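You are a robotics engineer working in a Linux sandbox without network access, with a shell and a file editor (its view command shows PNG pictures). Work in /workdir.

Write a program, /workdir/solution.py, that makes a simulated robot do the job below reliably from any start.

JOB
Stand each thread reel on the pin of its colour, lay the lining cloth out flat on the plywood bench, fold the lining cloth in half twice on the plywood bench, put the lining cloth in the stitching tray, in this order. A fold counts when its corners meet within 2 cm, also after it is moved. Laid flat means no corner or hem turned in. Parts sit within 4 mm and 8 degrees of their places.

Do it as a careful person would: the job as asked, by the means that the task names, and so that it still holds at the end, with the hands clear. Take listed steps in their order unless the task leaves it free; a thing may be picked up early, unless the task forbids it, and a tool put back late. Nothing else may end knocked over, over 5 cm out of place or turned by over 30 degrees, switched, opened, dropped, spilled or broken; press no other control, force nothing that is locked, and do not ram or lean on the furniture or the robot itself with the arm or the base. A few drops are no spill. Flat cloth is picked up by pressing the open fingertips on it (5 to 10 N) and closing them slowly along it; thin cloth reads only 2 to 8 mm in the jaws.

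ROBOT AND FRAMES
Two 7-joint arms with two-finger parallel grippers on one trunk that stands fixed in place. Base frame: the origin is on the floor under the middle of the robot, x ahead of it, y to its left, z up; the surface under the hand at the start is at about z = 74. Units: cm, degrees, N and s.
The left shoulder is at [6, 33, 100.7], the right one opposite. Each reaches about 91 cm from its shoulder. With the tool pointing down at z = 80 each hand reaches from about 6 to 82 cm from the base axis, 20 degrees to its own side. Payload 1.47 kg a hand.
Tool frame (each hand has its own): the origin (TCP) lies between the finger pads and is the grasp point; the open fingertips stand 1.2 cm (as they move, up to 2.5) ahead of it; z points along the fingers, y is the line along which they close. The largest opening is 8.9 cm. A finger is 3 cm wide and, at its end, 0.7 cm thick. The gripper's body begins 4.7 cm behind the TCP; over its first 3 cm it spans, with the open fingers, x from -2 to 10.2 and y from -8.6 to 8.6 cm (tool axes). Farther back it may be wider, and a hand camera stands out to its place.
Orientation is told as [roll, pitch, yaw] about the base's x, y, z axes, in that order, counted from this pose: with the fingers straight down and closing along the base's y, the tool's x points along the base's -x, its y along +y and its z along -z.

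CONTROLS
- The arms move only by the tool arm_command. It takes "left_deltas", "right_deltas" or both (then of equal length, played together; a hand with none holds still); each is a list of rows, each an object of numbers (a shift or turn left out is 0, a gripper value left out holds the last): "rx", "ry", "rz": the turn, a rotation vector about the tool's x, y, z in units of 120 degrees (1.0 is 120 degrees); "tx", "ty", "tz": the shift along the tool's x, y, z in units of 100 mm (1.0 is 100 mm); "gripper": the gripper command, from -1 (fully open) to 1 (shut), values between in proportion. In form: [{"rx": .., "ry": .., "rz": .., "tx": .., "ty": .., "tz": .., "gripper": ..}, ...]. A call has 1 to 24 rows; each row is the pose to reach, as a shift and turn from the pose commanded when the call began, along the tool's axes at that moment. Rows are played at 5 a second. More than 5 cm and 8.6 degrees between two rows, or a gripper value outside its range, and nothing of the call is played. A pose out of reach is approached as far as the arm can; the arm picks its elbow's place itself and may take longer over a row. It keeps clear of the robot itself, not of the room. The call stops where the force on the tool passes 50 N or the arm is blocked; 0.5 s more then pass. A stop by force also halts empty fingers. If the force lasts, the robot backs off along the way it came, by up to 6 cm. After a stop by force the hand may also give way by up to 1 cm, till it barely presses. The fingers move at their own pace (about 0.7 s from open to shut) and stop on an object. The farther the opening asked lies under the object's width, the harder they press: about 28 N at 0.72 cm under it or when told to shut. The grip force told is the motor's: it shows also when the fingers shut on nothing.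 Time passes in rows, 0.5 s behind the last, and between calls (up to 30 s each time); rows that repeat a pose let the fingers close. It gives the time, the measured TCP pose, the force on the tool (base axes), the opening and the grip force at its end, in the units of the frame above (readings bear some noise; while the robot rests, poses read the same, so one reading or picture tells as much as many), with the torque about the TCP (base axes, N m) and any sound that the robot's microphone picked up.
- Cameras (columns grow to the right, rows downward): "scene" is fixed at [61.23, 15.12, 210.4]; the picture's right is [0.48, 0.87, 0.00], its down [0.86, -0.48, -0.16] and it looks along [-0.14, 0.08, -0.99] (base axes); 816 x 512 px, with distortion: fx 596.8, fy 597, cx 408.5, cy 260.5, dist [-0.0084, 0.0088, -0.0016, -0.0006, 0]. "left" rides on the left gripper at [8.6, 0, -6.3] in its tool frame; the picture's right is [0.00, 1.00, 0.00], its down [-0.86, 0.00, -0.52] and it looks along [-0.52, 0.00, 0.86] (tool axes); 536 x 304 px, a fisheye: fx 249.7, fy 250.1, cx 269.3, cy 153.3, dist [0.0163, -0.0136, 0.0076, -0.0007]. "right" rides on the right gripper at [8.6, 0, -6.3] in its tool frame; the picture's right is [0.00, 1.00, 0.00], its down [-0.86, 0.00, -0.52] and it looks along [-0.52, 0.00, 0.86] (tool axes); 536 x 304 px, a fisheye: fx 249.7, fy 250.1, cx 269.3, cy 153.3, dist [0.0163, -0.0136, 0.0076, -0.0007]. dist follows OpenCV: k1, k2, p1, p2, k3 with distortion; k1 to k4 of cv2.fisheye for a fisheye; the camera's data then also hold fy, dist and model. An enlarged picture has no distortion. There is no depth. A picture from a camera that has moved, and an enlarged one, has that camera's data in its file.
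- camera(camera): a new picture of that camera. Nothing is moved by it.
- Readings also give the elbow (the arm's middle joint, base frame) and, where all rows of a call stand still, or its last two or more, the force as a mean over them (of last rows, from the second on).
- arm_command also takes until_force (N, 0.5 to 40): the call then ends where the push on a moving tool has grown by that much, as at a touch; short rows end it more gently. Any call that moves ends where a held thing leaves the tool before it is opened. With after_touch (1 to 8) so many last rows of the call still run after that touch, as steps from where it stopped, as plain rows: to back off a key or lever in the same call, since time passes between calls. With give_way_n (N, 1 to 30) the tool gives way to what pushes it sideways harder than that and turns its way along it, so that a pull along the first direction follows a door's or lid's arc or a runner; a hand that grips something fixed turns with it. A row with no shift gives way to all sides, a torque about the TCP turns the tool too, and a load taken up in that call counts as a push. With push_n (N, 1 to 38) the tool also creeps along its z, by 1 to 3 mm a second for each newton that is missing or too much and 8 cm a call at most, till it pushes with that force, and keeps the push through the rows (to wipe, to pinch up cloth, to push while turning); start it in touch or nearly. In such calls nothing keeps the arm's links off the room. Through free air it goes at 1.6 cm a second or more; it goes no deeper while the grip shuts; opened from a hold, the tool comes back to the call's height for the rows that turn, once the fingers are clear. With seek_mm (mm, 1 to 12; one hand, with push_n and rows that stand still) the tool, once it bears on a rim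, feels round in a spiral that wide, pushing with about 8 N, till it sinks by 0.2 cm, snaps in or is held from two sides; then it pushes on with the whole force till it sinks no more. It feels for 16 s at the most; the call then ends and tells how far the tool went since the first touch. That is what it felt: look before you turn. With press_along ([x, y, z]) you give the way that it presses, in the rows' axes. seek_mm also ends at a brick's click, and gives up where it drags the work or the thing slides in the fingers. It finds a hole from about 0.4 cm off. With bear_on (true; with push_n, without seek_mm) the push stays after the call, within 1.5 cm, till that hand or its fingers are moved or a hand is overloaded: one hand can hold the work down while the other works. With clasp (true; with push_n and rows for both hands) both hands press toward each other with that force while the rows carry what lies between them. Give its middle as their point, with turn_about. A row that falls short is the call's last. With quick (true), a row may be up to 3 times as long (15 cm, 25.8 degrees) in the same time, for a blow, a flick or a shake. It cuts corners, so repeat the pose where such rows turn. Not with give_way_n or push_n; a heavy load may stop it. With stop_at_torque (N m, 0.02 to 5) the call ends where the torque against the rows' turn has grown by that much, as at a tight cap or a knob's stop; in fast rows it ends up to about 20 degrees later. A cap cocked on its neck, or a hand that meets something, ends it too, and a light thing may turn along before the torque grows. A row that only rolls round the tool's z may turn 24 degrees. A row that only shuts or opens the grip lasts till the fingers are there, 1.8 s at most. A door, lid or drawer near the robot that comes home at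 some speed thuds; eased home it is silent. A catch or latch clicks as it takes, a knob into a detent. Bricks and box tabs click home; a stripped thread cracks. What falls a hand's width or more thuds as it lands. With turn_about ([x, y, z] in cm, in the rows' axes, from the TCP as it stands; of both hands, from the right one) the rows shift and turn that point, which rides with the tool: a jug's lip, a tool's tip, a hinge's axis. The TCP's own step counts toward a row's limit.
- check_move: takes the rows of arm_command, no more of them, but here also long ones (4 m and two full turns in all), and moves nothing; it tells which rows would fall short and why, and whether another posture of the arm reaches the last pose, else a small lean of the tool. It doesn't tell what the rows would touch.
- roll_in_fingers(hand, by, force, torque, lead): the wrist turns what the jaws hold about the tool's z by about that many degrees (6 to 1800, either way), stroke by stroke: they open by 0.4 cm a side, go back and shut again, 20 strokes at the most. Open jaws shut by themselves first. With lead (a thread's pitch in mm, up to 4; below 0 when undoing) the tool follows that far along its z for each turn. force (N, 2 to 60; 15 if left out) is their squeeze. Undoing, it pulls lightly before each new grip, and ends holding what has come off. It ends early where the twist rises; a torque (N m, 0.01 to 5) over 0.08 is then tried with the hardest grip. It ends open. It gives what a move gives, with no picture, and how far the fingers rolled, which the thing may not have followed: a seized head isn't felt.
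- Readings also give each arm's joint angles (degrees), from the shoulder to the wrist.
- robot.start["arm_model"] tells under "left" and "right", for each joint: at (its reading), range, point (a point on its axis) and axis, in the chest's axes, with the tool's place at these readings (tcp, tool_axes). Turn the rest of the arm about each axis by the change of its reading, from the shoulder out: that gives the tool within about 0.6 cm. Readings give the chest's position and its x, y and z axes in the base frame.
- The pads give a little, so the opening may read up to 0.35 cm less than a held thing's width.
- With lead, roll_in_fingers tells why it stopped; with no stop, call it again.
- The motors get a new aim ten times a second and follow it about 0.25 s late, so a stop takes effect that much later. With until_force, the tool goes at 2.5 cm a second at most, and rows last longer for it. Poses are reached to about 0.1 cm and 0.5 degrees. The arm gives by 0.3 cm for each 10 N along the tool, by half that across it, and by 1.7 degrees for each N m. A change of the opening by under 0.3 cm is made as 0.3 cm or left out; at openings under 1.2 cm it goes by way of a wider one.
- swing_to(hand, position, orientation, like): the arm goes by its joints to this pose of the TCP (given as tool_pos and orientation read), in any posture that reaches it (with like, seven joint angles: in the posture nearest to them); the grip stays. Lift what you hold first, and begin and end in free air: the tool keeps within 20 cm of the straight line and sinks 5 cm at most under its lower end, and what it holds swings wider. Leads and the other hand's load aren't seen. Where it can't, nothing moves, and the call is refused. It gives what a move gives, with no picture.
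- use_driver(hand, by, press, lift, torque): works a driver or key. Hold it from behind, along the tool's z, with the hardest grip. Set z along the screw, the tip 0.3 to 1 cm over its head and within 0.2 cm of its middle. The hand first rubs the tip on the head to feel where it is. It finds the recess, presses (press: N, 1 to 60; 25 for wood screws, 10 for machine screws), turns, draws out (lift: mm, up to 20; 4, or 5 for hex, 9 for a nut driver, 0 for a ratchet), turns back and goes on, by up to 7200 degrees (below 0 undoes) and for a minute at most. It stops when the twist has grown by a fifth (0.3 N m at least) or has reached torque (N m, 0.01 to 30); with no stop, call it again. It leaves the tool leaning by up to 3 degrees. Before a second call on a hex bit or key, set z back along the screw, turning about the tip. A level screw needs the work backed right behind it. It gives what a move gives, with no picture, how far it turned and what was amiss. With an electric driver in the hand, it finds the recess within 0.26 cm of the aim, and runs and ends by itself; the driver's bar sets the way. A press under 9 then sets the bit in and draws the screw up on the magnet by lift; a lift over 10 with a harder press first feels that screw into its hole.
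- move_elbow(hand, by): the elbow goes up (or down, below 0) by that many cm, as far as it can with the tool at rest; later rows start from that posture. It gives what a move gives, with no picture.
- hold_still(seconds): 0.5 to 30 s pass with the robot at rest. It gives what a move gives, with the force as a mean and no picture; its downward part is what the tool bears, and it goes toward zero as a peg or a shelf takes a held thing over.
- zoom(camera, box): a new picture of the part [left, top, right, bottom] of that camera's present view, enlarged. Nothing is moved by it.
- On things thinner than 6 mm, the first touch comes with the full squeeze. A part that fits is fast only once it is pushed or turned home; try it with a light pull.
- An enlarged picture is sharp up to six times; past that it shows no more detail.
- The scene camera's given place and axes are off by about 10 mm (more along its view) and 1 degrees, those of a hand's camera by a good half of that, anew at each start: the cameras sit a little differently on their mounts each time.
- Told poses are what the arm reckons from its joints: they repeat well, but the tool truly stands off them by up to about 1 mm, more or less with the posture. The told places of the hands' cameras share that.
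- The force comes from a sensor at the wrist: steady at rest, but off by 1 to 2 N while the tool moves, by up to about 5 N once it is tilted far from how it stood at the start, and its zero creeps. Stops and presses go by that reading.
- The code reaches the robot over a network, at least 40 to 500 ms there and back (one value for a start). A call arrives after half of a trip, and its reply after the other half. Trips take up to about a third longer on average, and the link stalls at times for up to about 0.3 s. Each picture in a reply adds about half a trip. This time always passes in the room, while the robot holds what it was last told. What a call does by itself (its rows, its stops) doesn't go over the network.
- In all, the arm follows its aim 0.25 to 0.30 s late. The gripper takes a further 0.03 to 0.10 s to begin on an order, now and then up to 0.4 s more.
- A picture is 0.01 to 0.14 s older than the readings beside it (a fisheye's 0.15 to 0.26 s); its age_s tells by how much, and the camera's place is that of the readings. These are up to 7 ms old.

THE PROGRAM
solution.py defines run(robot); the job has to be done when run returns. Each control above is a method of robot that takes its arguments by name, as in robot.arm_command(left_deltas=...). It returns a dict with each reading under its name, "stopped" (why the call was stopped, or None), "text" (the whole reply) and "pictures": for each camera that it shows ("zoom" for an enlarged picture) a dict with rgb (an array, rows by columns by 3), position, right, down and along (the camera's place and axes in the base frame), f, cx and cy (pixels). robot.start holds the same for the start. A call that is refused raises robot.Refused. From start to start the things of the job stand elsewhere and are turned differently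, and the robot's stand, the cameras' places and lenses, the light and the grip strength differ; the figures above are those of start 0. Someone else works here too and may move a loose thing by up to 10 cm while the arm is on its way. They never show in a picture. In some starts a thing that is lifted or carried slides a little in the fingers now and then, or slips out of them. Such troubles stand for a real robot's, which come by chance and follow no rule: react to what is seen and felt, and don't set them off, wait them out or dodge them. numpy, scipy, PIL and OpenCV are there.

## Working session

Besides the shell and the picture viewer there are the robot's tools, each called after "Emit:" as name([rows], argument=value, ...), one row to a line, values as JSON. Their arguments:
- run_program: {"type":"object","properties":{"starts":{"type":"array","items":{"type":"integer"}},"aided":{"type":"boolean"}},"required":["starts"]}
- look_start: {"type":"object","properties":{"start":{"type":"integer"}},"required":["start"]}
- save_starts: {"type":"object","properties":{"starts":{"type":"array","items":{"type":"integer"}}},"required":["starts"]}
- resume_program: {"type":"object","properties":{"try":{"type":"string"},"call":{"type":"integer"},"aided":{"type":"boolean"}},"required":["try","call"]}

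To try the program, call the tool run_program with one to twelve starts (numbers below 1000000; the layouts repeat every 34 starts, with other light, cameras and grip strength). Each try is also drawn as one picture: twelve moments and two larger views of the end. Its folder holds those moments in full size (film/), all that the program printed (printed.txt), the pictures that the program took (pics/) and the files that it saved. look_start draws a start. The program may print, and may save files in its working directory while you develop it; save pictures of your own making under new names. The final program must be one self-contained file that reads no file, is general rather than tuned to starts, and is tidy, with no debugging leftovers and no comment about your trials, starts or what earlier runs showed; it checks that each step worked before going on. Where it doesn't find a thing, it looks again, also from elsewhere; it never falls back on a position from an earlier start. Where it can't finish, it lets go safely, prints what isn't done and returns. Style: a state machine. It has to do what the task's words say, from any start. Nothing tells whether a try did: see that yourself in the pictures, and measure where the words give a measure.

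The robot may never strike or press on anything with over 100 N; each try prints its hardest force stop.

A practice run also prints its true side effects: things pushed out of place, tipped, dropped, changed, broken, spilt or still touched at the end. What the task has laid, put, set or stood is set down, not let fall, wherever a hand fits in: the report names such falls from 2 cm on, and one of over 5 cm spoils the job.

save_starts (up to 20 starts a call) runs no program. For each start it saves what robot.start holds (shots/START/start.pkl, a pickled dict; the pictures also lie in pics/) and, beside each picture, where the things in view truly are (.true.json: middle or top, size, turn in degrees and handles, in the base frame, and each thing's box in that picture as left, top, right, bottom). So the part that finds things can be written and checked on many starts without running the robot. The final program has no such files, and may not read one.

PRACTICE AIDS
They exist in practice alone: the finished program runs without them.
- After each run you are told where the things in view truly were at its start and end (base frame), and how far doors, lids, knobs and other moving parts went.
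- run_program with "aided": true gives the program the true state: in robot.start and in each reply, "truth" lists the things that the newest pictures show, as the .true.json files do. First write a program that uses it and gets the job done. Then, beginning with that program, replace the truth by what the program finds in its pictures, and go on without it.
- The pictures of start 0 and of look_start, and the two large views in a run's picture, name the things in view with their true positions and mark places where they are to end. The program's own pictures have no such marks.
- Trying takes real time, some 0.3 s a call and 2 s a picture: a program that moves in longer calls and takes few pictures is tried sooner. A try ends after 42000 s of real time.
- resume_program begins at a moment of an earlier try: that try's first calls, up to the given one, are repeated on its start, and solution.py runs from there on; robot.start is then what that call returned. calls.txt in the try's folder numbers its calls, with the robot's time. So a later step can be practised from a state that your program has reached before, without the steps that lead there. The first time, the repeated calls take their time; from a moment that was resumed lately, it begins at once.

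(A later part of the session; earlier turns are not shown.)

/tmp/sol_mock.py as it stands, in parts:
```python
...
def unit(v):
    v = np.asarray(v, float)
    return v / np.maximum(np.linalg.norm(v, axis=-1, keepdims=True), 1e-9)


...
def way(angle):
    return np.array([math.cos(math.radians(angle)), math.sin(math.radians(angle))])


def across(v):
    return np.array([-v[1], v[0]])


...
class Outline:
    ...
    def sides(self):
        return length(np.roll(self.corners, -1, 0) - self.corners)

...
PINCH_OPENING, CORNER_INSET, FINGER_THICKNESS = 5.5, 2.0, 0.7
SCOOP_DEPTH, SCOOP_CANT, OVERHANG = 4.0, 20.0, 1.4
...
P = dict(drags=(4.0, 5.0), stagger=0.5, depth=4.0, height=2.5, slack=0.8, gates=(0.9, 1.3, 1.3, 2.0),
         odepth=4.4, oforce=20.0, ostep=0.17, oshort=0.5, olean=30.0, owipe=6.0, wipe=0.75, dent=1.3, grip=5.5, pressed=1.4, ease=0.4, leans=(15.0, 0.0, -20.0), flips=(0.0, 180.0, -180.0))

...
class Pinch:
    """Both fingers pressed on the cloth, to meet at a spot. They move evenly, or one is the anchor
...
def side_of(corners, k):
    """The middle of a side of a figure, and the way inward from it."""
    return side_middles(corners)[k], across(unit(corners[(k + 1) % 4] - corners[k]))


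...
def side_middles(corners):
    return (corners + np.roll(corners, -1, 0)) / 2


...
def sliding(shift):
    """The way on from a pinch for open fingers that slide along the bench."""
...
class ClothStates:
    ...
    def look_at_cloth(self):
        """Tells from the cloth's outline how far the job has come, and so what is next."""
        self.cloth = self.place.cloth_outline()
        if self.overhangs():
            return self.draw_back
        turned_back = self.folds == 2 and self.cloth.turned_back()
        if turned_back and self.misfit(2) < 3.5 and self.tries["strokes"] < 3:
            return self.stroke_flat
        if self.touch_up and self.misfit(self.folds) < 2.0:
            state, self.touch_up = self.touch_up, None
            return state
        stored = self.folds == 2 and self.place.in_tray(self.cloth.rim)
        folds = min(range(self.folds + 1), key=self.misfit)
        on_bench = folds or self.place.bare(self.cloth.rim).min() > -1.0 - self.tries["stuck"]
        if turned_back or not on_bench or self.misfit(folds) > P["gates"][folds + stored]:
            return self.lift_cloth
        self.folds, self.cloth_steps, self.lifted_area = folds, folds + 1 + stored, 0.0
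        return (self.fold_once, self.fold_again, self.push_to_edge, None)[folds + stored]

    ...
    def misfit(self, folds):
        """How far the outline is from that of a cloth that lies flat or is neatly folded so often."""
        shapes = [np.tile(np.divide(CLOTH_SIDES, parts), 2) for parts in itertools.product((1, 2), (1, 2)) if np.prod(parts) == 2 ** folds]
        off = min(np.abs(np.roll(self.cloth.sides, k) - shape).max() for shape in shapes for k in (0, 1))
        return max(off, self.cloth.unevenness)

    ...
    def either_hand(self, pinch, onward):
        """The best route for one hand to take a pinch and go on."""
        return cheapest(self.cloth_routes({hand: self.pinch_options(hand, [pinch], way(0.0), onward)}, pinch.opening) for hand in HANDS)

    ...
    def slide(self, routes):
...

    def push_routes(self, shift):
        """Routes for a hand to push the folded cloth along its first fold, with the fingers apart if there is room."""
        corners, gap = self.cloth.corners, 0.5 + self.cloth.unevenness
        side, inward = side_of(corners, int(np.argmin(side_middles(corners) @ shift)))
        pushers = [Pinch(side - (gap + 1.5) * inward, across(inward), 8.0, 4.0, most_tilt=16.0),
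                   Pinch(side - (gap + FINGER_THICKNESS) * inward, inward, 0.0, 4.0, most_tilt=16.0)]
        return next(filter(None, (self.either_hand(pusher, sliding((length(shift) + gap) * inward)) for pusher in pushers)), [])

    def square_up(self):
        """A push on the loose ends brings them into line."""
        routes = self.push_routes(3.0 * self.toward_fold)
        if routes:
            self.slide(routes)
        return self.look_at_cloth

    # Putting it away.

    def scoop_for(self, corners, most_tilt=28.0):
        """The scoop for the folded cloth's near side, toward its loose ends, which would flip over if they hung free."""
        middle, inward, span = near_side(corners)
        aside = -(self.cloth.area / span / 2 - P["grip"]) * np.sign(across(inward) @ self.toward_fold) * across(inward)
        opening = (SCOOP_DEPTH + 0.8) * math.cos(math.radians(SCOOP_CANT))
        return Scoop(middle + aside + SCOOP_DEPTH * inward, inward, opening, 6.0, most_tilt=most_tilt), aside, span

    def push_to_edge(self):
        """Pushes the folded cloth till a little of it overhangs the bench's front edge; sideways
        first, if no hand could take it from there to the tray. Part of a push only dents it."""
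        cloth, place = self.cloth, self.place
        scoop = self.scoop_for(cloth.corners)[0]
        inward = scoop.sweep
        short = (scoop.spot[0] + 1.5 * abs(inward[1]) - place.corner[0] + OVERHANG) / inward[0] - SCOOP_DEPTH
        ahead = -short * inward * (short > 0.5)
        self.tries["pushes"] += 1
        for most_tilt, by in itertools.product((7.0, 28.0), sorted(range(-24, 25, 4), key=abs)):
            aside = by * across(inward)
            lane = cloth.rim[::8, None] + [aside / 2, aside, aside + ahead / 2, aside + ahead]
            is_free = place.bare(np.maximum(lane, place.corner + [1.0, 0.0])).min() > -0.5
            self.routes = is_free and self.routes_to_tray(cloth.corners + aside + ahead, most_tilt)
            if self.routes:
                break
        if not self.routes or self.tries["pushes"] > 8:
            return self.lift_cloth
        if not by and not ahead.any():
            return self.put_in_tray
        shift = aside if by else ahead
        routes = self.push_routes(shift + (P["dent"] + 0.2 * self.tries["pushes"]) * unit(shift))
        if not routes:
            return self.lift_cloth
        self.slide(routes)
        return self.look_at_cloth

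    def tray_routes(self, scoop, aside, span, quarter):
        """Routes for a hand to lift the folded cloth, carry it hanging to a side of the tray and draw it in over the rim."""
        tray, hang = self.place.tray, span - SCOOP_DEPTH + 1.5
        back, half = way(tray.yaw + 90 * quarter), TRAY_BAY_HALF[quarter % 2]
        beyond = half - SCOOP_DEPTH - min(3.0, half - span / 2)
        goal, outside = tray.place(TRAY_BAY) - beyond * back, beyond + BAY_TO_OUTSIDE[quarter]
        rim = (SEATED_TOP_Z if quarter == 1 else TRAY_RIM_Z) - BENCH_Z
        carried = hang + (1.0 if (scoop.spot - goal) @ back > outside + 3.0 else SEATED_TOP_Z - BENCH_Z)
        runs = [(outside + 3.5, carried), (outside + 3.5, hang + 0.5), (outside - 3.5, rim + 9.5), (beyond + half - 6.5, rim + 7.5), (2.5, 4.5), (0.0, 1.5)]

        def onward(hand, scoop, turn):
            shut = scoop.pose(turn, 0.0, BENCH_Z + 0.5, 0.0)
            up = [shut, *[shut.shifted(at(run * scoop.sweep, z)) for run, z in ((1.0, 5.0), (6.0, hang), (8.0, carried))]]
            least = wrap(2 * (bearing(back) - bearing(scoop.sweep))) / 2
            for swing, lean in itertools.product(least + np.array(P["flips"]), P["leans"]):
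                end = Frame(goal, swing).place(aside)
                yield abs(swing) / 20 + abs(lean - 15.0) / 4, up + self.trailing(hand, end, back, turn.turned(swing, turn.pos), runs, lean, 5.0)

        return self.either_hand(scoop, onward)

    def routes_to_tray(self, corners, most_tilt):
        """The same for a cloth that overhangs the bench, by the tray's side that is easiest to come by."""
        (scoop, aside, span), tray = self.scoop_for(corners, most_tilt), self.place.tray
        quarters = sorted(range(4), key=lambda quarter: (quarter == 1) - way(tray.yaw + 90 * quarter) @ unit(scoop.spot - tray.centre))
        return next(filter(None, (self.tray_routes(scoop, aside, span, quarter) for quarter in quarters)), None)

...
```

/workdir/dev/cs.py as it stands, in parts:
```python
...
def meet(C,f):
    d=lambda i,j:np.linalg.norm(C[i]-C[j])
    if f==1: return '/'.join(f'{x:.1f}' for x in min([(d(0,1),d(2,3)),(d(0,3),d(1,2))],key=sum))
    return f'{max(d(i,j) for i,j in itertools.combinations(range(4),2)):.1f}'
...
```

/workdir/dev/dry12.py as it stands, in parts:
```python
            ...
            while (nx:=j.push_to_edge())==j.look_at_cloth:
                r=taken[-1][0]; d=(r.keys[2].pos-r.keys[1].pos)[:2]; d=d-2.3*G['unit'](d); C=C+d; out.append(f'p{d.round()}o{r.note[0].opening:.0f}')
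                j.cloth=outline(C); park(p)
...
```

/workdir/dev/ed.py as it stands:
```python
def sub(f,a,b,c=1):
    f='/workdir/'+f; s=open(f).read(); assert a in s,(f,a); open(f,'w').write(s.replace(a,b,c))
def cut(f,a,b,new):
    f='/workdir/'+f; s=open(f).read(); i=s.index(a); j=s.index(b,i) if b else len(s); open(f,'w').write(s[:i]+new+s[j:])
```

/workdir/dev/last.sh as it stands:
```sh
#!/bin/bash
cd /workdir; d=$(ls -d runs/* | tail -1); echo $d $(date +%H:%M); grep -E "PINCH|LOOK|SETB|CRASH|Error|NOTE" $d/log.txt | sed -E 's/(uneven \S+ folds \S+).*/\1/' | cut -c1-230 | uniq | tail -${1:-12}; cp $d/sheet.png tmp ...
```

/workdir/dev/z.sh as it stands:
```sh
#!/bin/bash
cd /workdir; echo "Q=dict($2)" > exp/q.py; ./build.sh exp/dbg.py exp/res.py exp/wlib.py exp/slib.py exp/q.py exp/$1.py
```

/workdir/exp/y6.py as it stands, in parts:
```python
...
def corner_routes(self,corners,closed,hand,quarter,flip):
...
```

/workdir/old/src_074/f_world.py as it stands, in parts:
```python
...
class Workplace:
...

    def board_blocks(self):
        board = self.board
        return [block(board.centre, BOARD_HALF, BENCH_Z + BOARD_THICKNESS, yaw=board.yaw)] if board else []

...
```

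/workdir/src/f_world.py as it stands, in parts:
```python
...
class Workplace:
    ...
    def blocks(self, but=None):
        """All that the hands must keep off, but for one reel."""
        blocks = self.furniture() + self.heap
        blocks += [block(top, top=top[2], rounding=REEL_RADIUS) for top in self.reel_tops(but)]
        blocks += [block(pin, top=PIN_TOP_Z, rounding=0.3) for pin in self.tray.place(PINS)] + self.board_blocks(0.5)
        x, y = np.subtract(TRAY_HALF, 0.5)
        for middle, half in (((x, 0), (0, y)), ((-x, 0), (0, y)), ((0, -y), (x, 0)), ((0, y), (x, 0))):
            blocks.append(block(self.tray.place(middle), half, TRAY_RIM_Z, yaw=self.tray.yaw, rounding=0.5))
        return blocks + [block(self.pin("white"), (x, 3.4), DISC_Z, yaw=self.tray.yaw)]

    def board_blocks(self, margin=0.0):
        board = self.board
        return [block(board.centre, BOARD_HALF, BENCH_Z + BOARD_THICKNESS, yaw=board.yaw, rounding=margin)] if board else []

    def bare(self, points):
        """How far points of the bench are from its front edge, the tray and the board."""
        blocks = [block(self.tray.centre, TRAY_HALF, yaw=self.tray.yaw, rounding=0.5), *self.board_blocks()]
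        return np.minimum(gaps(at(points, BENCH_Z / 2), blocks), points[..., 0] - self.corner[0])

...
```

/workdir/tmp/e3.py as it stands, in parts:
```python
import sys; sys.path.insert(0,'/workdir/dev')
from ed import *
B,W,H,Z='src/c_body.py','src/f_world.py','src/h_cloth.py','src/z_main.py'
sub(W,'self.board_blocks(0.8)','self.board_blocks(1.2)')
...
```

```bash
cd /workdir; python - <<'E'
import sys; sys.path.insert(0,'/workdir/dev')
from ed import *
W='src/f_world.py'
sub(W,'self.board_blocks(0.5)','self.board_blocks()')
sub(W,', rounding=margin)] if board',')] if board')
sub(W,'def board_blocks(self, margin=0.0)','def board_blocks(self)')
E
cat exp/slib.py | head -40; dev/z.sh u1 "steps=7"
```

```text
def look(j,tag):
    nxt=j.enter(j.look_at_cloth); note(j,tag); snap_scene(j,tag); return nxt
def about_anchor(turn,anchor,inward,opening,cant):
    pose=turn.leaning(cant*inward); y=pose.axes[:,1]; y=y*np.sign(y[:2]@inward)
    return pose.to(anchor-opening/2*y-tip_ahead(opening)*pose.axes[:,2])
def push(j,over=2.1,force=4.):
    C=j.cloth.corners; M=side_middles(C); k=int(np.argmin(M[:,0])); along=unit(C[k-1]-C[k-2]); inward=unit(M[k-2]-M[k])
    dist=M[k][0]-(j.place.corner[0]-over); gap=1.2
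    pinch=Pinch(M[k-2]+(1.5+gap)*inward,along,8.,force,most_tilt=7)
    R=cheapest(j.cloth_routes({h:j.slide_options(h,[pinch],-(dist/inward[0]+gap)*inward)}) for h in HANDS)
    j.slide(R)
def scoop(j,depth=3.6,cant=28.,force=6.,lean=30.,back_cant=0.):
    b=j.body; C=j.cloth.corners; M=side_middles(C); k=int(np.argmin(M[:,0])); u=across(unit(C[k-3]-C[k])); span=length(M[k-2]-M[k])
    A=at(M[k]+depth*u,BENCH_Z+.3); c=math.cos(math.radians(cant)); o0=(depth+.8)*c; o1=(depth-.3)*c
    bay=j.place.tray.place(TRAY_BAY); hang=span-depth+1.5; R=None
    for _,back,gate,quarter in sorted(j.entries(A[:2],-u),key=lambda e:length(e[2]-A[:2])+25*(e[3]==1)):
        half,over=TRAY_BAY_HALF[quarter%2],(SEATED_TOP_Z if quarter==1 else TRAY_RIM_Z)+6.5
        goal=bay-(half-depth-min(3.,2*half-span-2.5))*back; plans=[]
        path=[(gate-2*back,SEATED_TOP_Z+hang,0.),(gate-2*back,BENCH_Z+hang+.5,10.),(gate-9*back,over+3,lean),(bay+(half-6.5)*back,over+1,lean),(goal+2.5*back,TRAY_FLOOR_Z+4.,lean),(goal,TRAY_FLOOR_Z+1.,lean)]
        for h in HANDS:
            opts=[]
            for side,tilt,other in itertools.product((90,-90),(0,10,-10,20,-20),(0,1)):
                turn=b.arm[h].unwound(Pose.tilted(A,bearing(u)+side,0.)); sw=wrap(bearing(-back)-bearing(-u)); sw-=360*np.sign(sw)*other
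                if tilt: continue
                g=about_anchor(turn,A,u,o0,cant); up=about_anchor(turn,A,u,0.,0.)
                keys=[g.shifted([3.,0,0]).at_height(TRAVEL_Z),g.shifted(-3*g.axes[:,2]),g,up,up.shifted(at(1.*u,5.)),up.shifted(at(6*u,hang)),up.shifted(at(8*u,hang+7.))]
                keys+=[Pose(A,turn.heading+sw,tuple(-l*back)).touching(at(p,z)) for p,z,l in path]
                opened=keys[-1].touching(at(goal+0*back,TRAY_FLOOR_Z+1.),3.)
                opts.append((abs(sw)/20,keys+[opened,opened.at_height(TRAVEL_Z)],turn))
            plans.append(j.cloth_routes({h:opts}))
        R=cheapest(plans)
        if R: break
    if not R: log('NOTE no route'); return
    r,=R; h=r.hand; turn=r.note; K=r.keys; j.place.park(OTHER[h]); j.place.go(r)
    b.move({h:K[1],'open':{h:o0}}); free=b.force(h)[2]; b.move({h:K[2]},speed=4.); log('NOTE push',b.force(h)[2]-free); snap(j,h,'down')
    A2=A-UP*ARM_GIVE*max(force-(b.force(h)[2]-free),-5)
    def rows(a,bb,n,A=A2): return [(about_anchor(turn,A,u,o,cc),o) for o,cc in np.linspace(a,bb,n)]
    t=rows((o0,cant),(o0,cant),2)+rows((o0,cant),(o1,cant),4)+rows((o1,cant),(o1,back_cant),7)
    b.check(b.play({h:t},{h:K[2]})); snap(j,h,f'upright F{b.force(h)[2]-free:.0f}'); note(j,'upright')
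```

Emit:
resume_program(try="074_start9", call=122, aided=true)

```text
start 9: the program ran to its end; ended at 463 s after 84 calls; force stops 0; side effects: none; picture: runs/077_start9/film.png
truly, at the start (base frame, cm): stitching tray middle [55.5, -36.1, 76.7], turned 106.0 degrees; thread reel middle [40.3, 48.7, 76.8], turned 136.0 degrees; thread reel middle [60.4, 38.8, 76.8], turned 157.0 degrees; thread reel middle [43.8, 34.9, 77.7], turned -94.0 degrees; thread reel middle [50.0, 34.4, 77.7], turned -94.0 degrees; thread reel middle [37.8, 26.0, 76.8], turned 85.0 degrees; lining cloth middle [52.6, 5.1, 76.2], its own corners [[56.8, 11.5, 74.1], [63.7, 3.3, 74.8], [47.3, -6.2, 74.1], [41.2, 14.5, 74.1]], 27% lying open; plywood bench top [64.5, -4.3, 74.0], turned -90.0 degrees; stitching tray top [58.9, -35.1, 74.5], turned 106.0 degrees; reel board middle [43.8, 34.9, 74.4], turned -94.0 degrees
truly, at the end (base frame, cm): stitching tray middle [55.5, -36.1, 76.7], turned 106.0 degrees; thread reel middle [40.3, 48.7, 76.8], turned 136.0 degrees; thread reel middle [60.4, 38.8, 76.8], turned 157.0 degrees; thread reel middle [43.8, 34.9, 77.7], turned -94.0 degrees; thread reel middle [50.0, 34.4, 77.7], turned -94.0 degrees; thread reel middle [58.0, 45.5, 76.8], turned 111.0 degrees; lining cloth middle [32.5, -6.0, 74.2], its own corners [[25.7, -17.7, 74.2], [25.5, -17.3, 74.7], [25.3, -17.4, 74.1], [25.7, -17.0, 74.2]], 26% lying open; plywood bench top [64.5, -4.3, 74.0], turned -90.0 degrees; stitching tray top [58.9, -35.1, 74.5], turned 106.0 degrees; reel board middle [43.8, 34.9, 74.4], turned -94.0 degrees
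```

```bash
cd /workdir; dev/last.sh 30
```

```text
runs/077_start9 03:22
  LOOK #4 area 795 sides [18.21 42.74 18.43 43.18] uneven 0.5 folds 1
NOTE start S 43.5 28.8,23.7,74.9 28.8,24.3,74.3 28.8,-19.2,74.1 29.2,-18.8,74.2 75.1 [3.48, 3.52]
  PINCH left spot [37.64 19.67] in -91 ridge False open 5.9 F 20.0 h-1 lean [ 0. -0.] -> w 0.59
  LOOK #18 area 404 sides [21.74 18.26 21.58 18.65] uneven 0.5 folds 1
NOTE fold_again S 0.7 29.1,-19.1,74.2 28.9,-18.6,74.7 28.7,-18.8,74.1 29.1,-18.4,74.2 75.6 [2.97, 3.52]
  LOOK #28 area 402 sides [21.5  18.54 21.19 18.76] uneven 0.4 folds 2
NOTE square_up S 0.7 29.0,-16.5,74.2 28.8,-16.1,74.7 28.6,-16.1,74.1 29.0,-15.8,74.2 75.4 [7.96, 3.52]
  LOOK #38 area 402 sides [21.94 18.38 21.26 18.44] uneven 0.5 folds 2
NOTE push_to_edge S 0.7 26.7,-17.0,74.2 26.4,-16.5,74.6 26.3,-16.7,74.1 26.7,-16.3,74.2 75.4 [7.96, 3.52]
  LOOK #48 area 403 sides [21.89 18.43 21.38 18.46] uneven 0.4 folds 2
NOTE push_to_edge S 0.7 26.2,-17.3,74.2 26.0,-16.8,74.7 25.8,-17.0,74.1 26.2,-16.6,74.2 75.4 [7.96, 3.52]
  LOOK #58 area 404 sides [21.9  18.48 21.39 18.47] uneven 0.4 folds 2
NOTE push_to_edge S 0.7 26.0,-17.4,74.2 25.8,-17.0,74.7 25.6,-17.1,74.1 26.0,-16.7,74.2 75.4 [7.96, 3.52]
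  LOOK #68 area 404 sides [21.91 18.43 21.36 18.5 ] uneven 0.5 folds 2
NOTE push_to_edge S 0.7 25.8,-17.5,74.2 25.6,-17.1,74.7 25.4,-17.3,74.1 25.8,-16.8,74.2 75.4 [7.96, 3.52]
  LOOK #79 area 404 sides [21.92 18.49 21.38 18.45] uneven 0.5 folds 2
NOTE push_to_edge S 0.7 25.7,-17.7,74.2 25.5,-17.3,74.7 25.3,-17.4,74.1 25.7,-17.0,74.2 75.4 [7.96, 3.52]
```

```bash
cd /workdir; sed -n '/NOTE square_up/,$p' runs/077_start9/log.txt | grep -v "^        " | cut -c1-190 | sed -n 1,42p; cat exp/wlib.py | head -40
```

```text
NOTE square_up S 0.7 29.0,-16.5,74.2 28.8,-16.1,74.7 28.6,-16.1,74.1 29.0,-15.8,74.2 75.4 [7.96, 3.52]
  #29 zoom scene
STATE push_to_edge
  #30 [368.2s real 125 cpu 3] swing  L [49.5  -5.56 91.06] h2 l[-0.  0.] w7.96 F[ 0.1 -0.1  0. ] T[-0.01  0.01  0.  ] dq 60 off 1.3
  #31 [369.6s real 126 cpu 3] arm_c  L [49.56 -5.36 82.61] h2 l[ 0. -0.] w7.96 F[0.1 0.  0.1] T[-0.02 -0.   -0.  ]
      C 29.0,-16.5,74.2 28.8,-16.1,74.7 28.6,-16.1,74.1 29.0,-15.8,74.2 0.26 75.4
  #32 [372.7s real 128 cpu 3] arm_c {'until_force': 15.0} L [49.44 -5.39 77.24] h1 l[ 0. -0.] w7.96 F[ 0.1  0.1 -0.1] T[-0.03 -0.   -0.01]
      C 29.0,-16.5,74.2 28.8,-16.1,74.7 28.6,-16.1,74.1 29.0,-15.8,74.2 0.26 75.4
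  #33 [374.2s real 129 cpu 3] arm_c  L [49.49 -5.49 75.6 ] h2 l[ 0. -0.] w7.96 F[ 0.  -0.4  2.4] T[ 0.05 -0.02 -0.02]
      C 29.0,-16.5,74.2 28.8,-16.1,74.7 28.6,-16.1,74.1 29.0,-15.8,74.2 0.26 75.4
  #34 [377.6s real 140 cpu 3] arm_c  L [42.04 -5.67 75.56] h2 l[0. 0.] w8.01 F[3.  0.2 4.2] T[ 0.01 -0.05  0.02]
      C 26.8,-16.9,74.2 26.6,-16.5,74.7 26.4,-16.6,74.1 26.9,-16.2,74.2 0.22 77.3
  #35 [380.2s real 148 cpu 3] arm_c  L [42.08 -5.63 90.65] h2 l[0. 0.] w7.96 F[-0.1  0.2  0. ] T[-0.04  0.03 -0.01]
      C 26.7,-17.0,74.2 26.4,-16.5,74.6 26.3,-16.7,74.1 26.7,-16.3,74.2 0.26 75.4
STATE look_at_cloth
  #36 [383.4s real 150 cpu 3] swing  L [34.23 43.27 94.96] h5 l[0. 0.] w7.96 F[ 0.1  0.2 -0.1] T[-0.04 -0.   -0.01] dq 65 off 0.4
  #37 camera scene
  #38 zoom scene
  LOOK #38 area 402 sides [21.94 18.38 21.26 18.44] uneven 0.5 folds 2 stuck 0 (0.26, [[26.7, -17.0, 74.2], [26.4, -16.5, 74.6], [26.3, -16.7, 74.1], [26.7, -16.3, 74.2]])
NOTE push_to_edge S 0.7 26.7,-17.0,74.2 26.4,-16.5,74.6 26.3,-16.7,74.1 26.7,-16.3,74.2 75.4 [7.96, 3.52]
  #39 zoom scene
STATE push_to_edge
  #40 [388.6s real 155 cpu 4] swing  L [46.74 -5.2  90.96] h4 l[-0.  0.] w7.96 F[0.  0.3 0.2] T[-0.06  0.01 -0.01] dq 63 off 0.7
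  #41 [390.0s real 156 cpu 4] arm_c  L [46.69 -5.08 82.64] h4 l[ 0. -0.] w7.96 F[-0.1  0.4  0.2] T[-0.07  0.03 -0.01]
      C 26.7,-17.0,74.2 26.4,-16.5,74.6 26.3,-16.7,74.1 26.7,-16.3,74.2 0.26 75.4
  #42 [393.1s real 158 cpu 4] arm_c {'until_force': 15.0} L [46.66 -4.95 77.32] h4 l[ 0. -0.] w7.96 F[0.1 0.3 0.1] T[-0.05 -0.   -0.01]
      C 26.7,-17.0,74.2 26.4,-16.5,74.6 26.3,-16.7,74.1 26.7,-16.3,74.2 0.26 75.4
  #43 [394.7s real 159 cpu 4] arm_c  L [46.65 -5.14 75.58] h4 l[-0.  0.] w8.01 F[-0.7  0.9  3.4] T[-0.03  0.05 -0.02]
      C 26.7,-17.0,74.2 26.4,-16.5,74.6 26.3,-16.7,74.1 26.7,-16.3,74.2 0.26 75.4
  #44 [397.6s real 167 cpu 4] arm_c  L [41.39 -5.4  75.56] h4 l[-0. -0.] w8.01 F[2.6 0.6 4. ] T[-0.12  0.09 -0.05]
      C 26.3,-17.2,74.2 26.1,-16.8,74.7 25.9,-16.9,74.1 26.4,-16.5,74.2 0.22 77.2
  #45 [399.4s real 173 cpu 4] arm_c  L [41.21 -5.4  90.85] h3 l[-0. -0.] w7.96 F[ 0.1  0.1 -0.4] T[-0.02 -0.02 -0.01]
      C 26.2,-17.3,74.2 26.0,-16.8,74.7 25.8,-17.0,74.1 26.2,-16.6,74.2 0.26 75.4
STATE look_at_cloth
  #46 [402.0s real 174 cpu 4] swing  L [34.17 43.29 95.01] h5 l[0. 0.] w7.96 F[ 0.1  0.3 -0.1] T[-0.05 -0.01 -0.  ] dq 66 off 0.2
  #47 camera scene
  #48 zoom scene
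  LOOK #48 area 403 sides [21.89 18.43 21.38 18.46] uneven 0.4 folds 2 stuck 0 (0.26, [[26.2, -17.3, 74.2], [26.0, -16.8, 74.7], [25.8, -17.0, 74.1], [26.2, -16.6, 74.2]])
NOTE push_to_edge S 0.7 26.2,-17.3,74.2 26.0,-16.8,74.7 25.8,-17.0,74.1 26.2,-16.6,74.2 75.4 [7.96, 3.52]
  #49 zoom scene
STATE push_to_edge
  #50 [407.0s real 179 cpu 5] swing  L [45.76 -4.95 90.96] h6 l[-0.  0.] w7.96 F[0.2 0.5 0. ] T[-0.1  -0.03  0.  ] dq 64 off 0.6

from PIL import Image
_shots=[]
def _add(r,tag):
    s=min(400/r.shape[1],300/r.shape[0]); im=np.zeros((300,400,3),np.uint8); r=cv2.resize(r,None,fx=s,fy=s,interpolation=cv2.INTER_AREA)[:300,:400]; im[:r.shape[0],:r.shape[1]]=r
    cv2.putText(im,tag,(4,16),0,.5,(255,255,0),1); _shots.append(im); sheet()
def snap(j,hand,tag='',box=(148,110,388,290)):
    r=j.body.call('zoom',camera=hand,box=list(box))['pictures']['zoom']['rgb']; _add(np.clip(255*(r/255.)**.8,0,255).astype(np.uint8),tag)
def snap_at(j,hand,point,tag='',half=60):
    v=j.place.view(hand,j.body.call('camera',camera=hand)['pictures'][hand]); c=v.pixels(np.array(point,float),anywhere=True); c=np.clip(c,[half*4/3,half],[535-half*4/3,303-half])
    snap(j,hand,tag,[int(x) for x in(c[0]-half*4/3,c[1]-half,c[0]+half*4/3,c[1]+half)])
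def snap_scene(j,tag=''):
    c=j.cloth.rim; _add(j.place.look_closer(at(c[::5,None]+4*spokes(8),74.)).picture['rgb'],tag)
def sheet(n=4):
    s=_shots+[0*_shots[0]]*(-len(_shots)%n)
    Image.fromarray(np.vstack([np.hstack(s[k:k+n]) for k in range(0,len(s),n)])).save('sheet.png')
def CT(j): return np.array(cloth_truth(j.body)['own_corners'])
def note(j,tag):
    C=CT(j); log('NOTE',tag,f'S {length(C[:,None]-C).max():.1f}',' '.join(','.join(f'{v:.1f}' for v in c) for c in C),cloth_truth(j.body)['top_z'],[j.body.opening(h) for h in HANDS])
def scooping(turn,spot,z,opening):
    """the lower finger's tip at a spot"""
    y=turn.axes[:,1]; y=y*np.sign(y[2])
    return turn.touching(at(spot+opening/2*y[:2],z),opening)
def goto(j,hand,poses,opening=6.):
    r=j.body.best_route(hand,[(k,p if isinstance(p,list) else [p]) for k,p in enumerate(poses)],opening,j.place.blocks()); j.body.travel(r,j.place.overall(80.)); return r
def ruck(j,hand,spot,sweep,op,to,force):
    b=j.body; pinch=Pinch(spot,sweep,op,force,most_tilt=7)
    R=j.cloth_routes({hand:j.pinch_options(hand,[pinch],way(0.),lambda p,t:[(0.,[])])}); j.approach(R); turn=R[0].note[1]
    aims,heights=j.press({hand:R[0].note},{hand:op}); z=heights[hand]
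    steps=[(o,z) for o in(op,*np.linspace(op,to,round(1.5+1.6*(op-to))),to)]+[(to+.4,z+.8),(to+1.,z+2.),(to+1.5,z+4.),(to+1.5,z+7.),(to+1.5,z+10)]
    b.check(b.play({hand:[(pinch.pose(turn,o,h),o) for o,h in steps]},aims))
def strokes(j,grips,plan,rise,tags=True):
    """plan: for each hand the (from,to) openings of its strokes"""
    b=j.body; aims,heights=j.press(grips,{h:plan[h][0][0] for h in grips}); tracks={}
    n=len(next(iter(plan.values())))
    for k in range(n):
        for h,(pinch,turn) in grips.items():
            op,to=plan[h][k]; z=heights[h]; steps=[]
            if k: was=plan[h][k-1][1]; steps=[(was,BENCH_Z+.3),(was+.5,BENCH_Z+.9),((was+op)/2,BENCH_Z+1.1),(op,BENCH_Z+1.1),(op,BENCH_Z+1.1),(op,BENCH_Z+.4),(op,z)]
            steps+=[(o,z) for o in(op,*np.linspace(op,to,8),to)]
```

View /workdir/runs/077_start9/film.png

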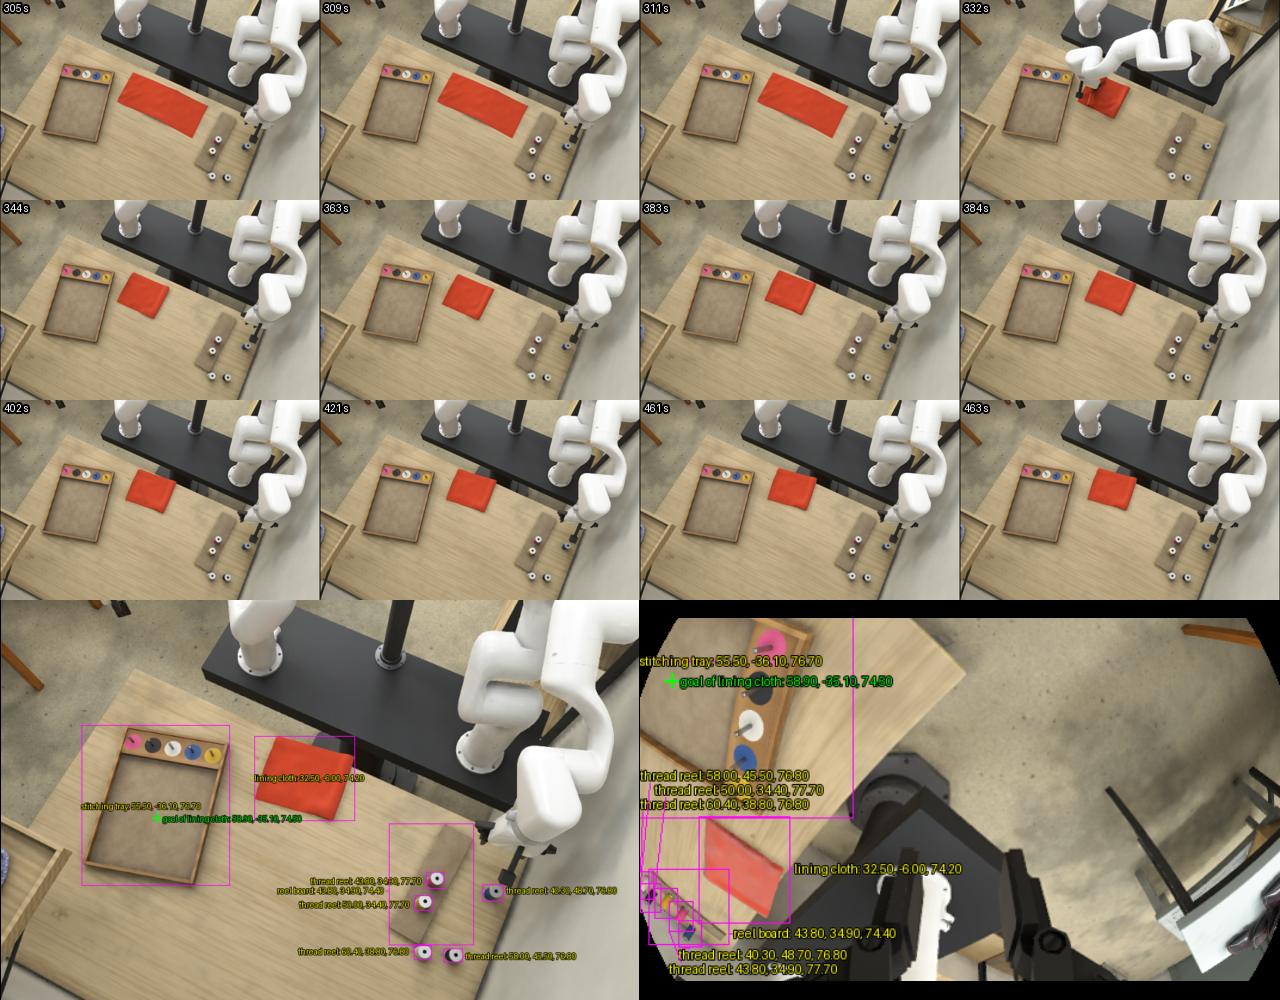

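```bash
cd /workdir; cat > tmp/e4.py <<'E'
import sys; sys.path.insert(0,'/workdir/dev')
from ed import *
B,W,H,Z='src/c_body.py','src/f_world.py','src/h_cloth.py','src/z_main.py'
sub(H,'''    def square_up(self):''','''    def corner_routes(self, shift):
        """The same along its diagonal: the fingers straddle the stiff corner where its two folds meet."""
        corners, onward = self.cloth.corners, unit(shift)
        pusher = Pinch(corners[np.argmin(corners @ shift)] + (1.3 - self.cloth.unevenness) * onward, across(onward), 8.0, 4.0, most_tilt=16.0)
        return self.either_hand(pusher, sliding(shift + (1.2 + self.cloth.unevenness) * onward))

    def square_up(self):''')
sub(H,'''        scoop = self.scoop_for(cloth.corners)[0]
''','''        scoop, toward_ends, span = self.scoop_for(cloth.corners)
''')
sub(H,'''ahead = -short * inward * (short > 0.5)''','''ahead = short * (short > 0.5) * (cloth.area / span ** 2 * unit(toward_ends) - inward)''')
sub(H,'''        routes = self.push_routes(shift + (P["dent"] + 0.2 * self.tries["pushes"]) * unit(shift))''','''        routes = (self.push_routes if by else self.corner_routes)(shift + (P["dent"] + 0.2 * self.tries["pushes"]) * unit(shift))''')
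E
python tmp/e4.py; ./build.sh exp/dbg.py; cp solution.py /tmp/sol_mock.py; cd dev; SOL=/tmp/sol_mock.py python dry12.py 9 | cut -c1-420; cd ..; dev/z.sh u1 "steps=7"
```

```text
9 | 25 | patlrll(2s) | f1D n1 [41.  0.]/90 free4(1s) | f2 14 l l0 room1.3 | sq8 | p[-0.  4.]o8 | p[-7. -6.]o8 | D r l7 room1.6 top95 sw-74(3s) | f2 -14 l l0 room2.4 | sq8 | p[-7.  6.]o8 | D r l7 room0.4 top94 sw-74(1s)
```

Emit:
resume_program(try="074_start9", call=122, aided=true)

```text
start 9: the program ran to its end; ended at 427 s after 64 calls; force stops 0; side effects: none; picture: runs/078_start9/film.png
truly, at the start (base frame, cm): stitching tray middle [55.5, -36.1, 76.7], turned 106.0 degrees; thread reel middle [40.3, 48.7, 76.8], turned 136.0 degrees; thread reel middle [60.4, 38.8, 76.8], turned 157.0 degrees; thread reel middle [43.8, 34.9, 77.7], turned -94.0 degrees; thread reel middle [50.0, 34.4, 77.7], turned -94.0 degrees; thread reel middle [37.8, 26.0, 76.8], turned 85.0 degrees; lining cloth middle [52.6, 5.1, 76.2], its own corners [[56.8, 11.5, 74.1], [63.7, 3.3, 74.8], [47.3, -6.2, 74.1], [41.2, 14.5, 74.1]], 27% lying open; plywood bench top [64.5, -4.3, 74.0], turned -90.0 degrees; stitching tray top [58.9, -35.1, 74.5], turned 106.0 degrees; reel board middle [43.8, 34.9, 74.4], turned -94.0 degrees
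truly, at the end (base frame, cm): stitching tray middle [55.5, -36.1, 76.7], turned 106.0 degrees; thread reel middle [40.3, 48.7, 76.8], turned 136.0 degrees; thread reel middle [60.4, 38.8, 76.8], turned 157.0 degrees; thread reel middle [43.8, 34.9, 77.7], turned -94.0 degrees; thread reel middle [50.0, 34.4, 77.7], turned -94.0 degrees; thread reel middle [58.0, 45.5, 76.8], turned 111.0 degrees; lining cloth middle [34.9, -1.5, 74.4], its own corners [[30.5, -12.3, 74.3], [30.1, -9.3, 74.6], [26.4, -14.8, 74.1], [26.9, -14.3, 74.2]], 29% lying open; plywood bench top [64.5, -4.3, 74.0], turned -90.0 degrees; stitching tray top [58.9, -35.1, 74.5], turned 106.0 degrees; reel board middle [43.8, 34.9, 74.4], turned -94.0 degrees
```

```bash
cd /workdir; dev/last.sh 30
```

```text
runs/078_start9 03:34
  LOOK #4 area 795 sides [18.21 42.74 18.43 43.18] uneven 0.5 folds 1
NOTE start S 43.5 28.8,23.7,74.9 28.8,24.3,74.3 28.8,-19.2,74.1 29.2,-18.8,74.2 75.1 [3.48, 3.52]
  PINCH left spot [37.64 19.67] in -91 ridge False open 5.9 F 20.0 h-1 lean [ 0. -0.] -> w 0.4
  LOOK #18 area 403 sides [21.62 18.31 21.66 18.55] uneven 0.4 folds 1
NOTE fold_again S 0.7 29.3,-19.2,74.2 29.0,-18.8,74.7 28.8,-19.0,74.1 29.2,-18.5,74.2 75.8 [2.99, 3.52]
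  LOOK #29 area 401 sides [21.37 18.57 21.14 18.74] uneven 0.4 folds 2
NOTE square_up S 0.7 29.1,-16.7,74.2 28.9,-16.3,74.7 28.5,-16.4,74.1 29.0,-16.0,74.2 75.5 [8.03, 3.52]
  LOOK #40 area 400 sides [21.23 18.59 21.19 18.74] uneven 0.4 folds 2
NOTE push_to_edge S 0.7 28.8,-11.4,74.1 28.7,-11.0,74.7 28.3,-11.1,74.1 28.8,-10.8,74.2 75.5 [8.03, 3.52]
  LOOK #50 area 383 sides [21.66 18.85 20.09 17.63] uneven 0.7 folds 2
NOTE push_to_edge S 0.7 26.9,-15.3,74.1 26.7,-15.0,74.7 26.3,-15.1,74.1 26.8,-14.7,74.2 76.5 [7.96, 3.52]
  LOOK #59 area 452 sides [22.13 23.55 24.07 18.15] uneven 5.6 folds 2
NOTE stroke_flat S 6.6 30.5,-12.3,74.3 30.1,-9.3,74.6 26.4,-14.8,74.1 26.9,-14.3,74.2 77.0 [0.0, 3.52]
```

View /workdir/tmp/a.png

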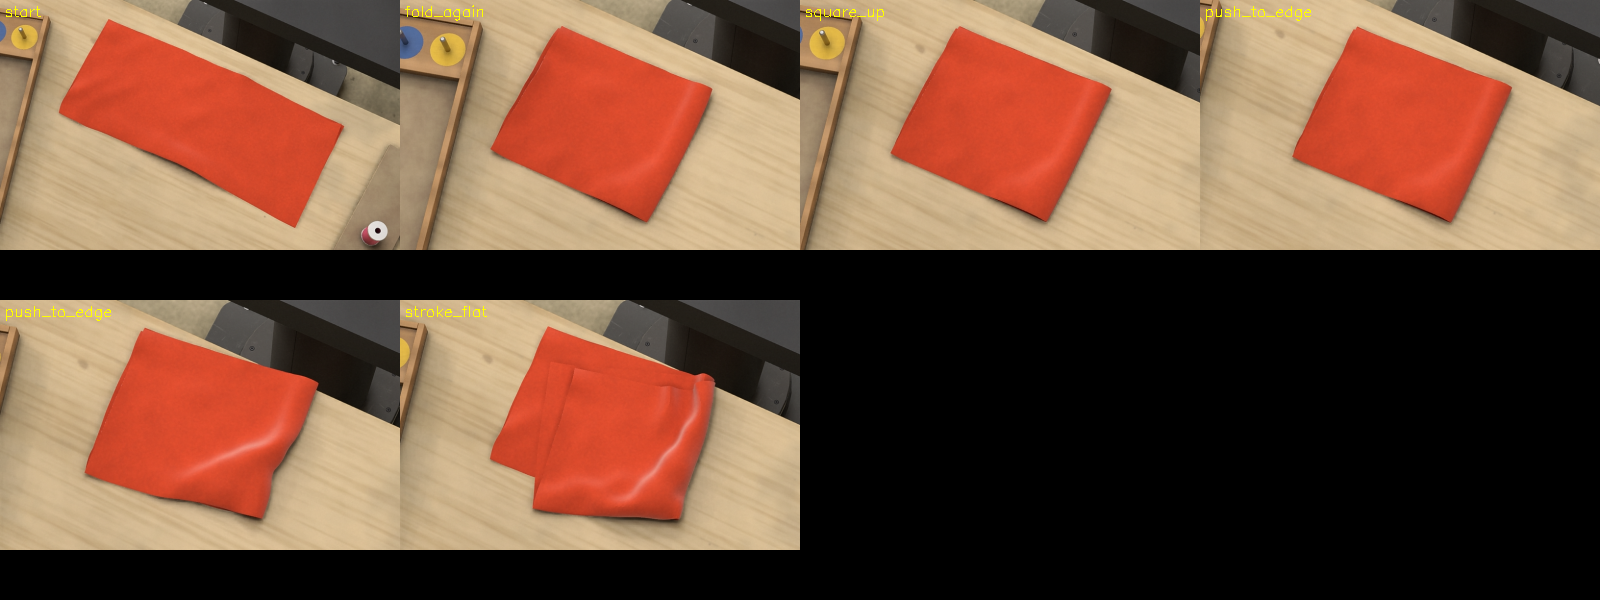

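```bash
cd /workdir; sed -n '/NOTE square_up/,$p' runs/078_start9/log.txt | grep -v "^        " | cut -c1-190 | sed -n 20,42p
```

```text
  #40 zoom scene
  LOOK #40 area 400 sides [21.23 18.59 21.19 18.74] uneven 0.4 folds 2 stuck 0 (0.26, [[28.8, -11.4, 74.1], [28.7, -11.0, 74.7], [28.3, -11.1, 74.1], [28.8, -10.8, 74.2]])
NOTE push_to_edge S 0.7 28.8,-11.4,74.1 28.7,-11.0,74.7 28.3,-11.1,74.1 28.8,-10.8,74.2 75.5 [8.03, 3.52]
  #41 zoom scene
STATE push_to_edge
  #42 [391.2s real 164 cpu 5] swing  L [45.35  9.93 90.95] h53 l[-0. -0.] w8.03 F[ 0.1  0.3 -0.1] T[-0.03 -0.05  0.  ] dq 98 off 4.8
  #43 [392.5s real 165 cpu 5] arm_c  L [45.52  9.89 82.6 ] h53 l[0. 0.] w8.03 F[ 0.1  0.4 -0.5] T[-0.05 -0.06 -0.02]
      C 28.8,-11.4,74.1 28.7,-11.0,74.7 28.3,-11.1,74.1 28.8,-10.8,74.2 0.26 75.5
  #44 [395.6s real 167 cpu 5] arm_c {'until_force': 15.0} L [45.35  9.87 77.34] h53 l[0. 0.] w8.03 F[-0.2  0.2  0.2] T[-0.05 -0.01 -0.  ]
      C 28.8,-11.4,74.1 28.7,-11.0,74.7 28.3,-11.1,74.1 28.8,-10.8,74.2 0.26 75.5
  #45 [397.2s real 168 cpu 5] arm_c  L [45.37  9.96 75.57] h53 l[-0.  0.] w8.07 F[-0.8  0.6  2.7] T[-0.06 -0.06  0.  ]
      C 28.8,-11.4,74.1 28.7,-11.0,74.7 28.3,-11.1,74.1 28.8,-10.8,74.2 0.26 75.5
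  #46 [401.0s real 185 cpu 5] arm_c  L [39.    1.48 75.55] h53 l[-0.  0.] w8.01 F[1.7 3.4 5.9] T[ 0.02 -0.08  0.04]
      C 26.9,-15.1,74.1 26.7,-14.8,74.7 26.3,-14.9,74.1 26.8,-14.5,74.2 0.22 78.0
  #47 [402.9s real 193 cpu 5] arm_c  L [38.99  1.44 90.83] h53 l[-0. -0.] w7.96 F[-0.2  0.4 -0.3] T[-0.07 -0.04  0.  ]
      C 26.9,-15.3,74.1 26.7,-15.0,74.7 26.3,-15.1,74.1 26.8,-14.7,74.2 0.25 76.5
STATE look_at_cloth
  #48 [406.4s real 195 cpu 5] swing  L [34.13 43.35 94.96] h5 l[-0.  0.] w7.96 F[0.2 0.3 0. ] T[-0.06 -0.04 -0.01] dq 112 off 0.3
  #49 camera scene
  #50 zoom scene
  LOOK #50 area 383 sides [21.66 18.85 20.09 17.63] uneven 0.7 folds 2 stuck 0 (0.25, [[26.9, -15.3, 74.1], [26.7, -15.0, 74.7], [26.3, -15.1, 74.1], [26.8, -14.7, 74.2]])
NOTE push_to_edge S 0.7 26.9,-15.3,74.1 26.7,-15.0,74.7 26.3,-15.1,74.1 26.8,-14.7,74.2 76.5 [7.96, 3.52]
  #51 zoom scene
```

```bash
cd /workdir; cat > tmp/e5.py <<'E'
import sys; sys.path.insert(0,'/workdir/dev')
from ed import *
B,W,H,Z='src/c_body.py','src/f_world.py','src/h_cloth.py','src/z_main.py'
cut(H,'    def push_routes(self, shift):','    def square_up(self):','''    def push_routes(self, shift):
        """Routes for a hand to push the folded cloth by one end of its first fold, in line with its
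        middle, with the fingers apart if there is room."""
        corners, gap = self.cloth.corners, 0.5 + self.cloth.unevenness
        k = int(np.argmin(side_middles(corners) @ self.toward_fold * np.sign(shift @ self.toward_fold)))
        side, inward = side_of(corners, k)
        slant, half = shift / (shift @ inward), self.cloth.sides[k] / 2
        in_line = (side - corners.mean(0)) @ inward * slant @ across(inward)
        for opening, sweep, front in ((8.0, across(inward), 1.5), (0.0, inward, FINGER_THICKNESS)):
            room = half - 2.0 - 0.4 * opening
            spot = side + np.clip(in_line, -room, room) * across(inward) - gap * slant - front * inward
            routes = self.either_hand(Pinch(spot, sweep, opening, 4.0, most_tilt=16.0), sliding(shift + gap * slant))
            if routes:
                break
        return routes

''')
cut(H,'    def push_to_edge(self):','    def tray_routes(self','''    def push_to_edge(self):
        """Pushes the folded cloth aslant by its loose ends, as it would arch up if pushed by a fold from
        behind, till a little of it overhangs the bench's front edge where a hand can take it to the tray.
        If that is not far enough aside, the cloth is first pushed the other way."""
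        cloth, place = self.cloth, self.place
        scoop, toward_ends, _ = self.scoop_for(cloth.corners)
        inward, aside = scoop.sweep, -unit(toward_ends)
        short = (scoop.spot[0] + 1.5 * abs(inward[1]) - place.corner[0] + OVERHANG) / inward[0] - SCOOP_DEPTH
        short *= short > 0.5
        self.tries["pushes"] += 1
        for most_tilt, more in itertools.product((7.0, 28.0), sorted(range(-32, 25, 4), key=lambda by: abs(by) + 10 * (by < 0))):
            straight = more * aside
            slanting = short * (P["slant"] * aside - inward) / (1 - P["slant"] * aside[0] / inward[0])
            straight = straight - straight[0] / inward[0] * inward * (more > 0)
            lane = cloth.rim[::8, None] + [straight / 2, straight, straight + slanting / 2, straight + slanting]
            is_free = place.bare(np.maximum(lane, place.corner + [1.0, 0.0])).min() > -0.5
            self.routes = is_free and self.routes_to_tray(cloth.corners + straight + slanting, most_tilt)
            if self.routes:
                break
        if not self.routes or self.tries["pushes"] > 8:
            return self.lift_cloth
        if not more and not short:
            return self.put_in_tray
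        shift = straight - 1.5 * aside if more < 0 else straight + slanting
        routes = self.push_routes(shift + P["dent"] * unit(shift))
        if not routes:
            return self.lift_cloth
        self.slide(routes)
        return self.look_at_cloth

''')
sub(H,'dent=1.3','dent=0.3, slant=1.7')
sub(H,'''        if turned_back and self.misfit(2) < 3.5 and self.tries["strokes"] < 3:''','''        if turned_back and self.misfit(2) < 3.5 and self.tries["strokes"] < P["strokes"]:''')
sub(H,'dent=0.3','strokes=0, dent=0.3')
E
python tmp/e5.py; ./build.sh exp/dbg.py; cp solution.py /tmp/sol_mock.py; cd dev; sed -i 's/d=d-2.3\*G/d=d-1.0*G/' dry12.py; SOL=/tmp/sol_mock.py python dry12.py 9 12 | cut -c1-420; cd ..; dev/z.sh u1 "steps=7"
```

```text
9 | 25 | patlrll(2s) | f1D n1 [41.  0.]/90 free4(1s) | f2 14 l l0 room1.3 | sq8 | p[-7. 12.]o8 | D r l0 room0.9 top94 sw-74(1s) | f2 -14 l l0 room2.4 | sq8 | p[ -7. -12.]o8 | D r l0 room0.9 top94 sw-74(1s)
12 | 25 | patlrrl(1s) | f1D n1 [41.  1.]/90 free5(0s) | f2 14 r l0 room4.1 | sq8 | p[-7. 11.]o8 | D r l0 room0.2 top94 sw-101(2s) | f2 -14 l l0 room3.5 | sq8 | p[ -7. -11.]o8 | D r l7 room2.2 top94 sw79(2s)
```

Emit:
resume_program(try="074_start9", call=122, aided=true)

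```text
start 9: the program ran to its end; ended at 367 s after 33 calls; force stops 0; side effects: none; picture: runs/079_start9/film.png
truly, at the start (base frame, cm): stitching tray middle [55.5, -36.1, 76.7], turned 106.0 degrees; thread reel middle [40.3, 48.7, 76.8], turned 136.0 degrees; thread reel middle [60.4, 38.8, 76.8], turned 157.0 degrees; thread reel middle [43.8, 34.9, 77.7], turned -94.0 degrees; thread reel middle [50.0, 34.4, 77.7], turned -94.0 degrees; thread reel middle [37.8, 26.0, 76.8], turned 85.0 degrees; lining cloth middle [52.6, 5.1, 76.2], its own corners [[56.8, 11.5, 74.1], [63.7, 3.3, 74.8], [47.3, -6.2, 74.1], [41.2, 14.5, 74.1]], 27% lying open; plywood bench top [64.5, -4.3, 74.0], turned -90.0 degrees; stitching tray top [58.9, -35.1, 74.5], turned 106.0 degrees; reel board middle [43.8, 34.9, 74.4], turned -94.0 degrees
truly, at the end (base frame, cm): stitching tray middle [55.5, -36.1, 76.7], turned 106.0 degrees; thread reel middle [40.3, 48.7, 76.8], turned 136.0 degrees; thread reel middle [60.4, 38.8, 76.8], turned 157.0 degrees; thread reel middle [43.8, 34.9, 77.7], turned -94.0 degrees; thread reel middle [50.0, 34.4, 77.7], turned -94.0 degrees; thread reel middle [58.0, 45.5, 76.8], turned 111.0 degrees; lining cloth middle [37.3, -5.6, 74.3], its own corners [[29.1, -15.8, 74.3], [30.5, -8.1, 74.7], [28.8, -16.1, 74.1], [29.2, -15.7, 74.3]], 25% lying open; plywood bench top [64.5, -4.3, 74.0], turned -90.0 degrees; stitching tray top [58.9, -35.1, 74.5], turned 106.0 degrees; reel board middle [43.8, 34.9, 74.4], turned -94.0 degrees
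```

```bash
cd /workdir; dev/last.sh 30
```

```text
runs/079_start9 04:04
  LOOK #4 area 795 sides [18.21 42.74 18.43 43.18] uneven 0.5 folds 1
NOTE start S 43.5 28.8,23.7,74.9 28.8,24.3,74.3 28.8,-19.2,74.1 29.2,-18.8,74.2 75.1 [3.48, 3.52]
  PINCH left spot [37.64 19.67] in -91 ridge False open 5.9 F 20.0 h-1 lean [ 0. -0.] -> w 0.53
  LOOK #18 area 400 sides [21.42 18.13 21.54 18.74] uneven 0.5 folds 1
NOTE fold_again S 8.3 29.2,-18.5,74.3 30.6,-10.8,74.7 28.8,-18.9,74.1 29.2,-18.5,74.2 78.7 [2.99, 3.52]
  LOOK #28 area 395 sides [20.81 18.4  21.09 18.89] uneven 0.5 folds 1
NOTE square_up S 8.2 29.1,-15.8,74.3 30.5,-8.1,74.7 28.8,-16.1,74.1 29.2,-15.7,74.3 78.6 [8.01, 3.52]
```

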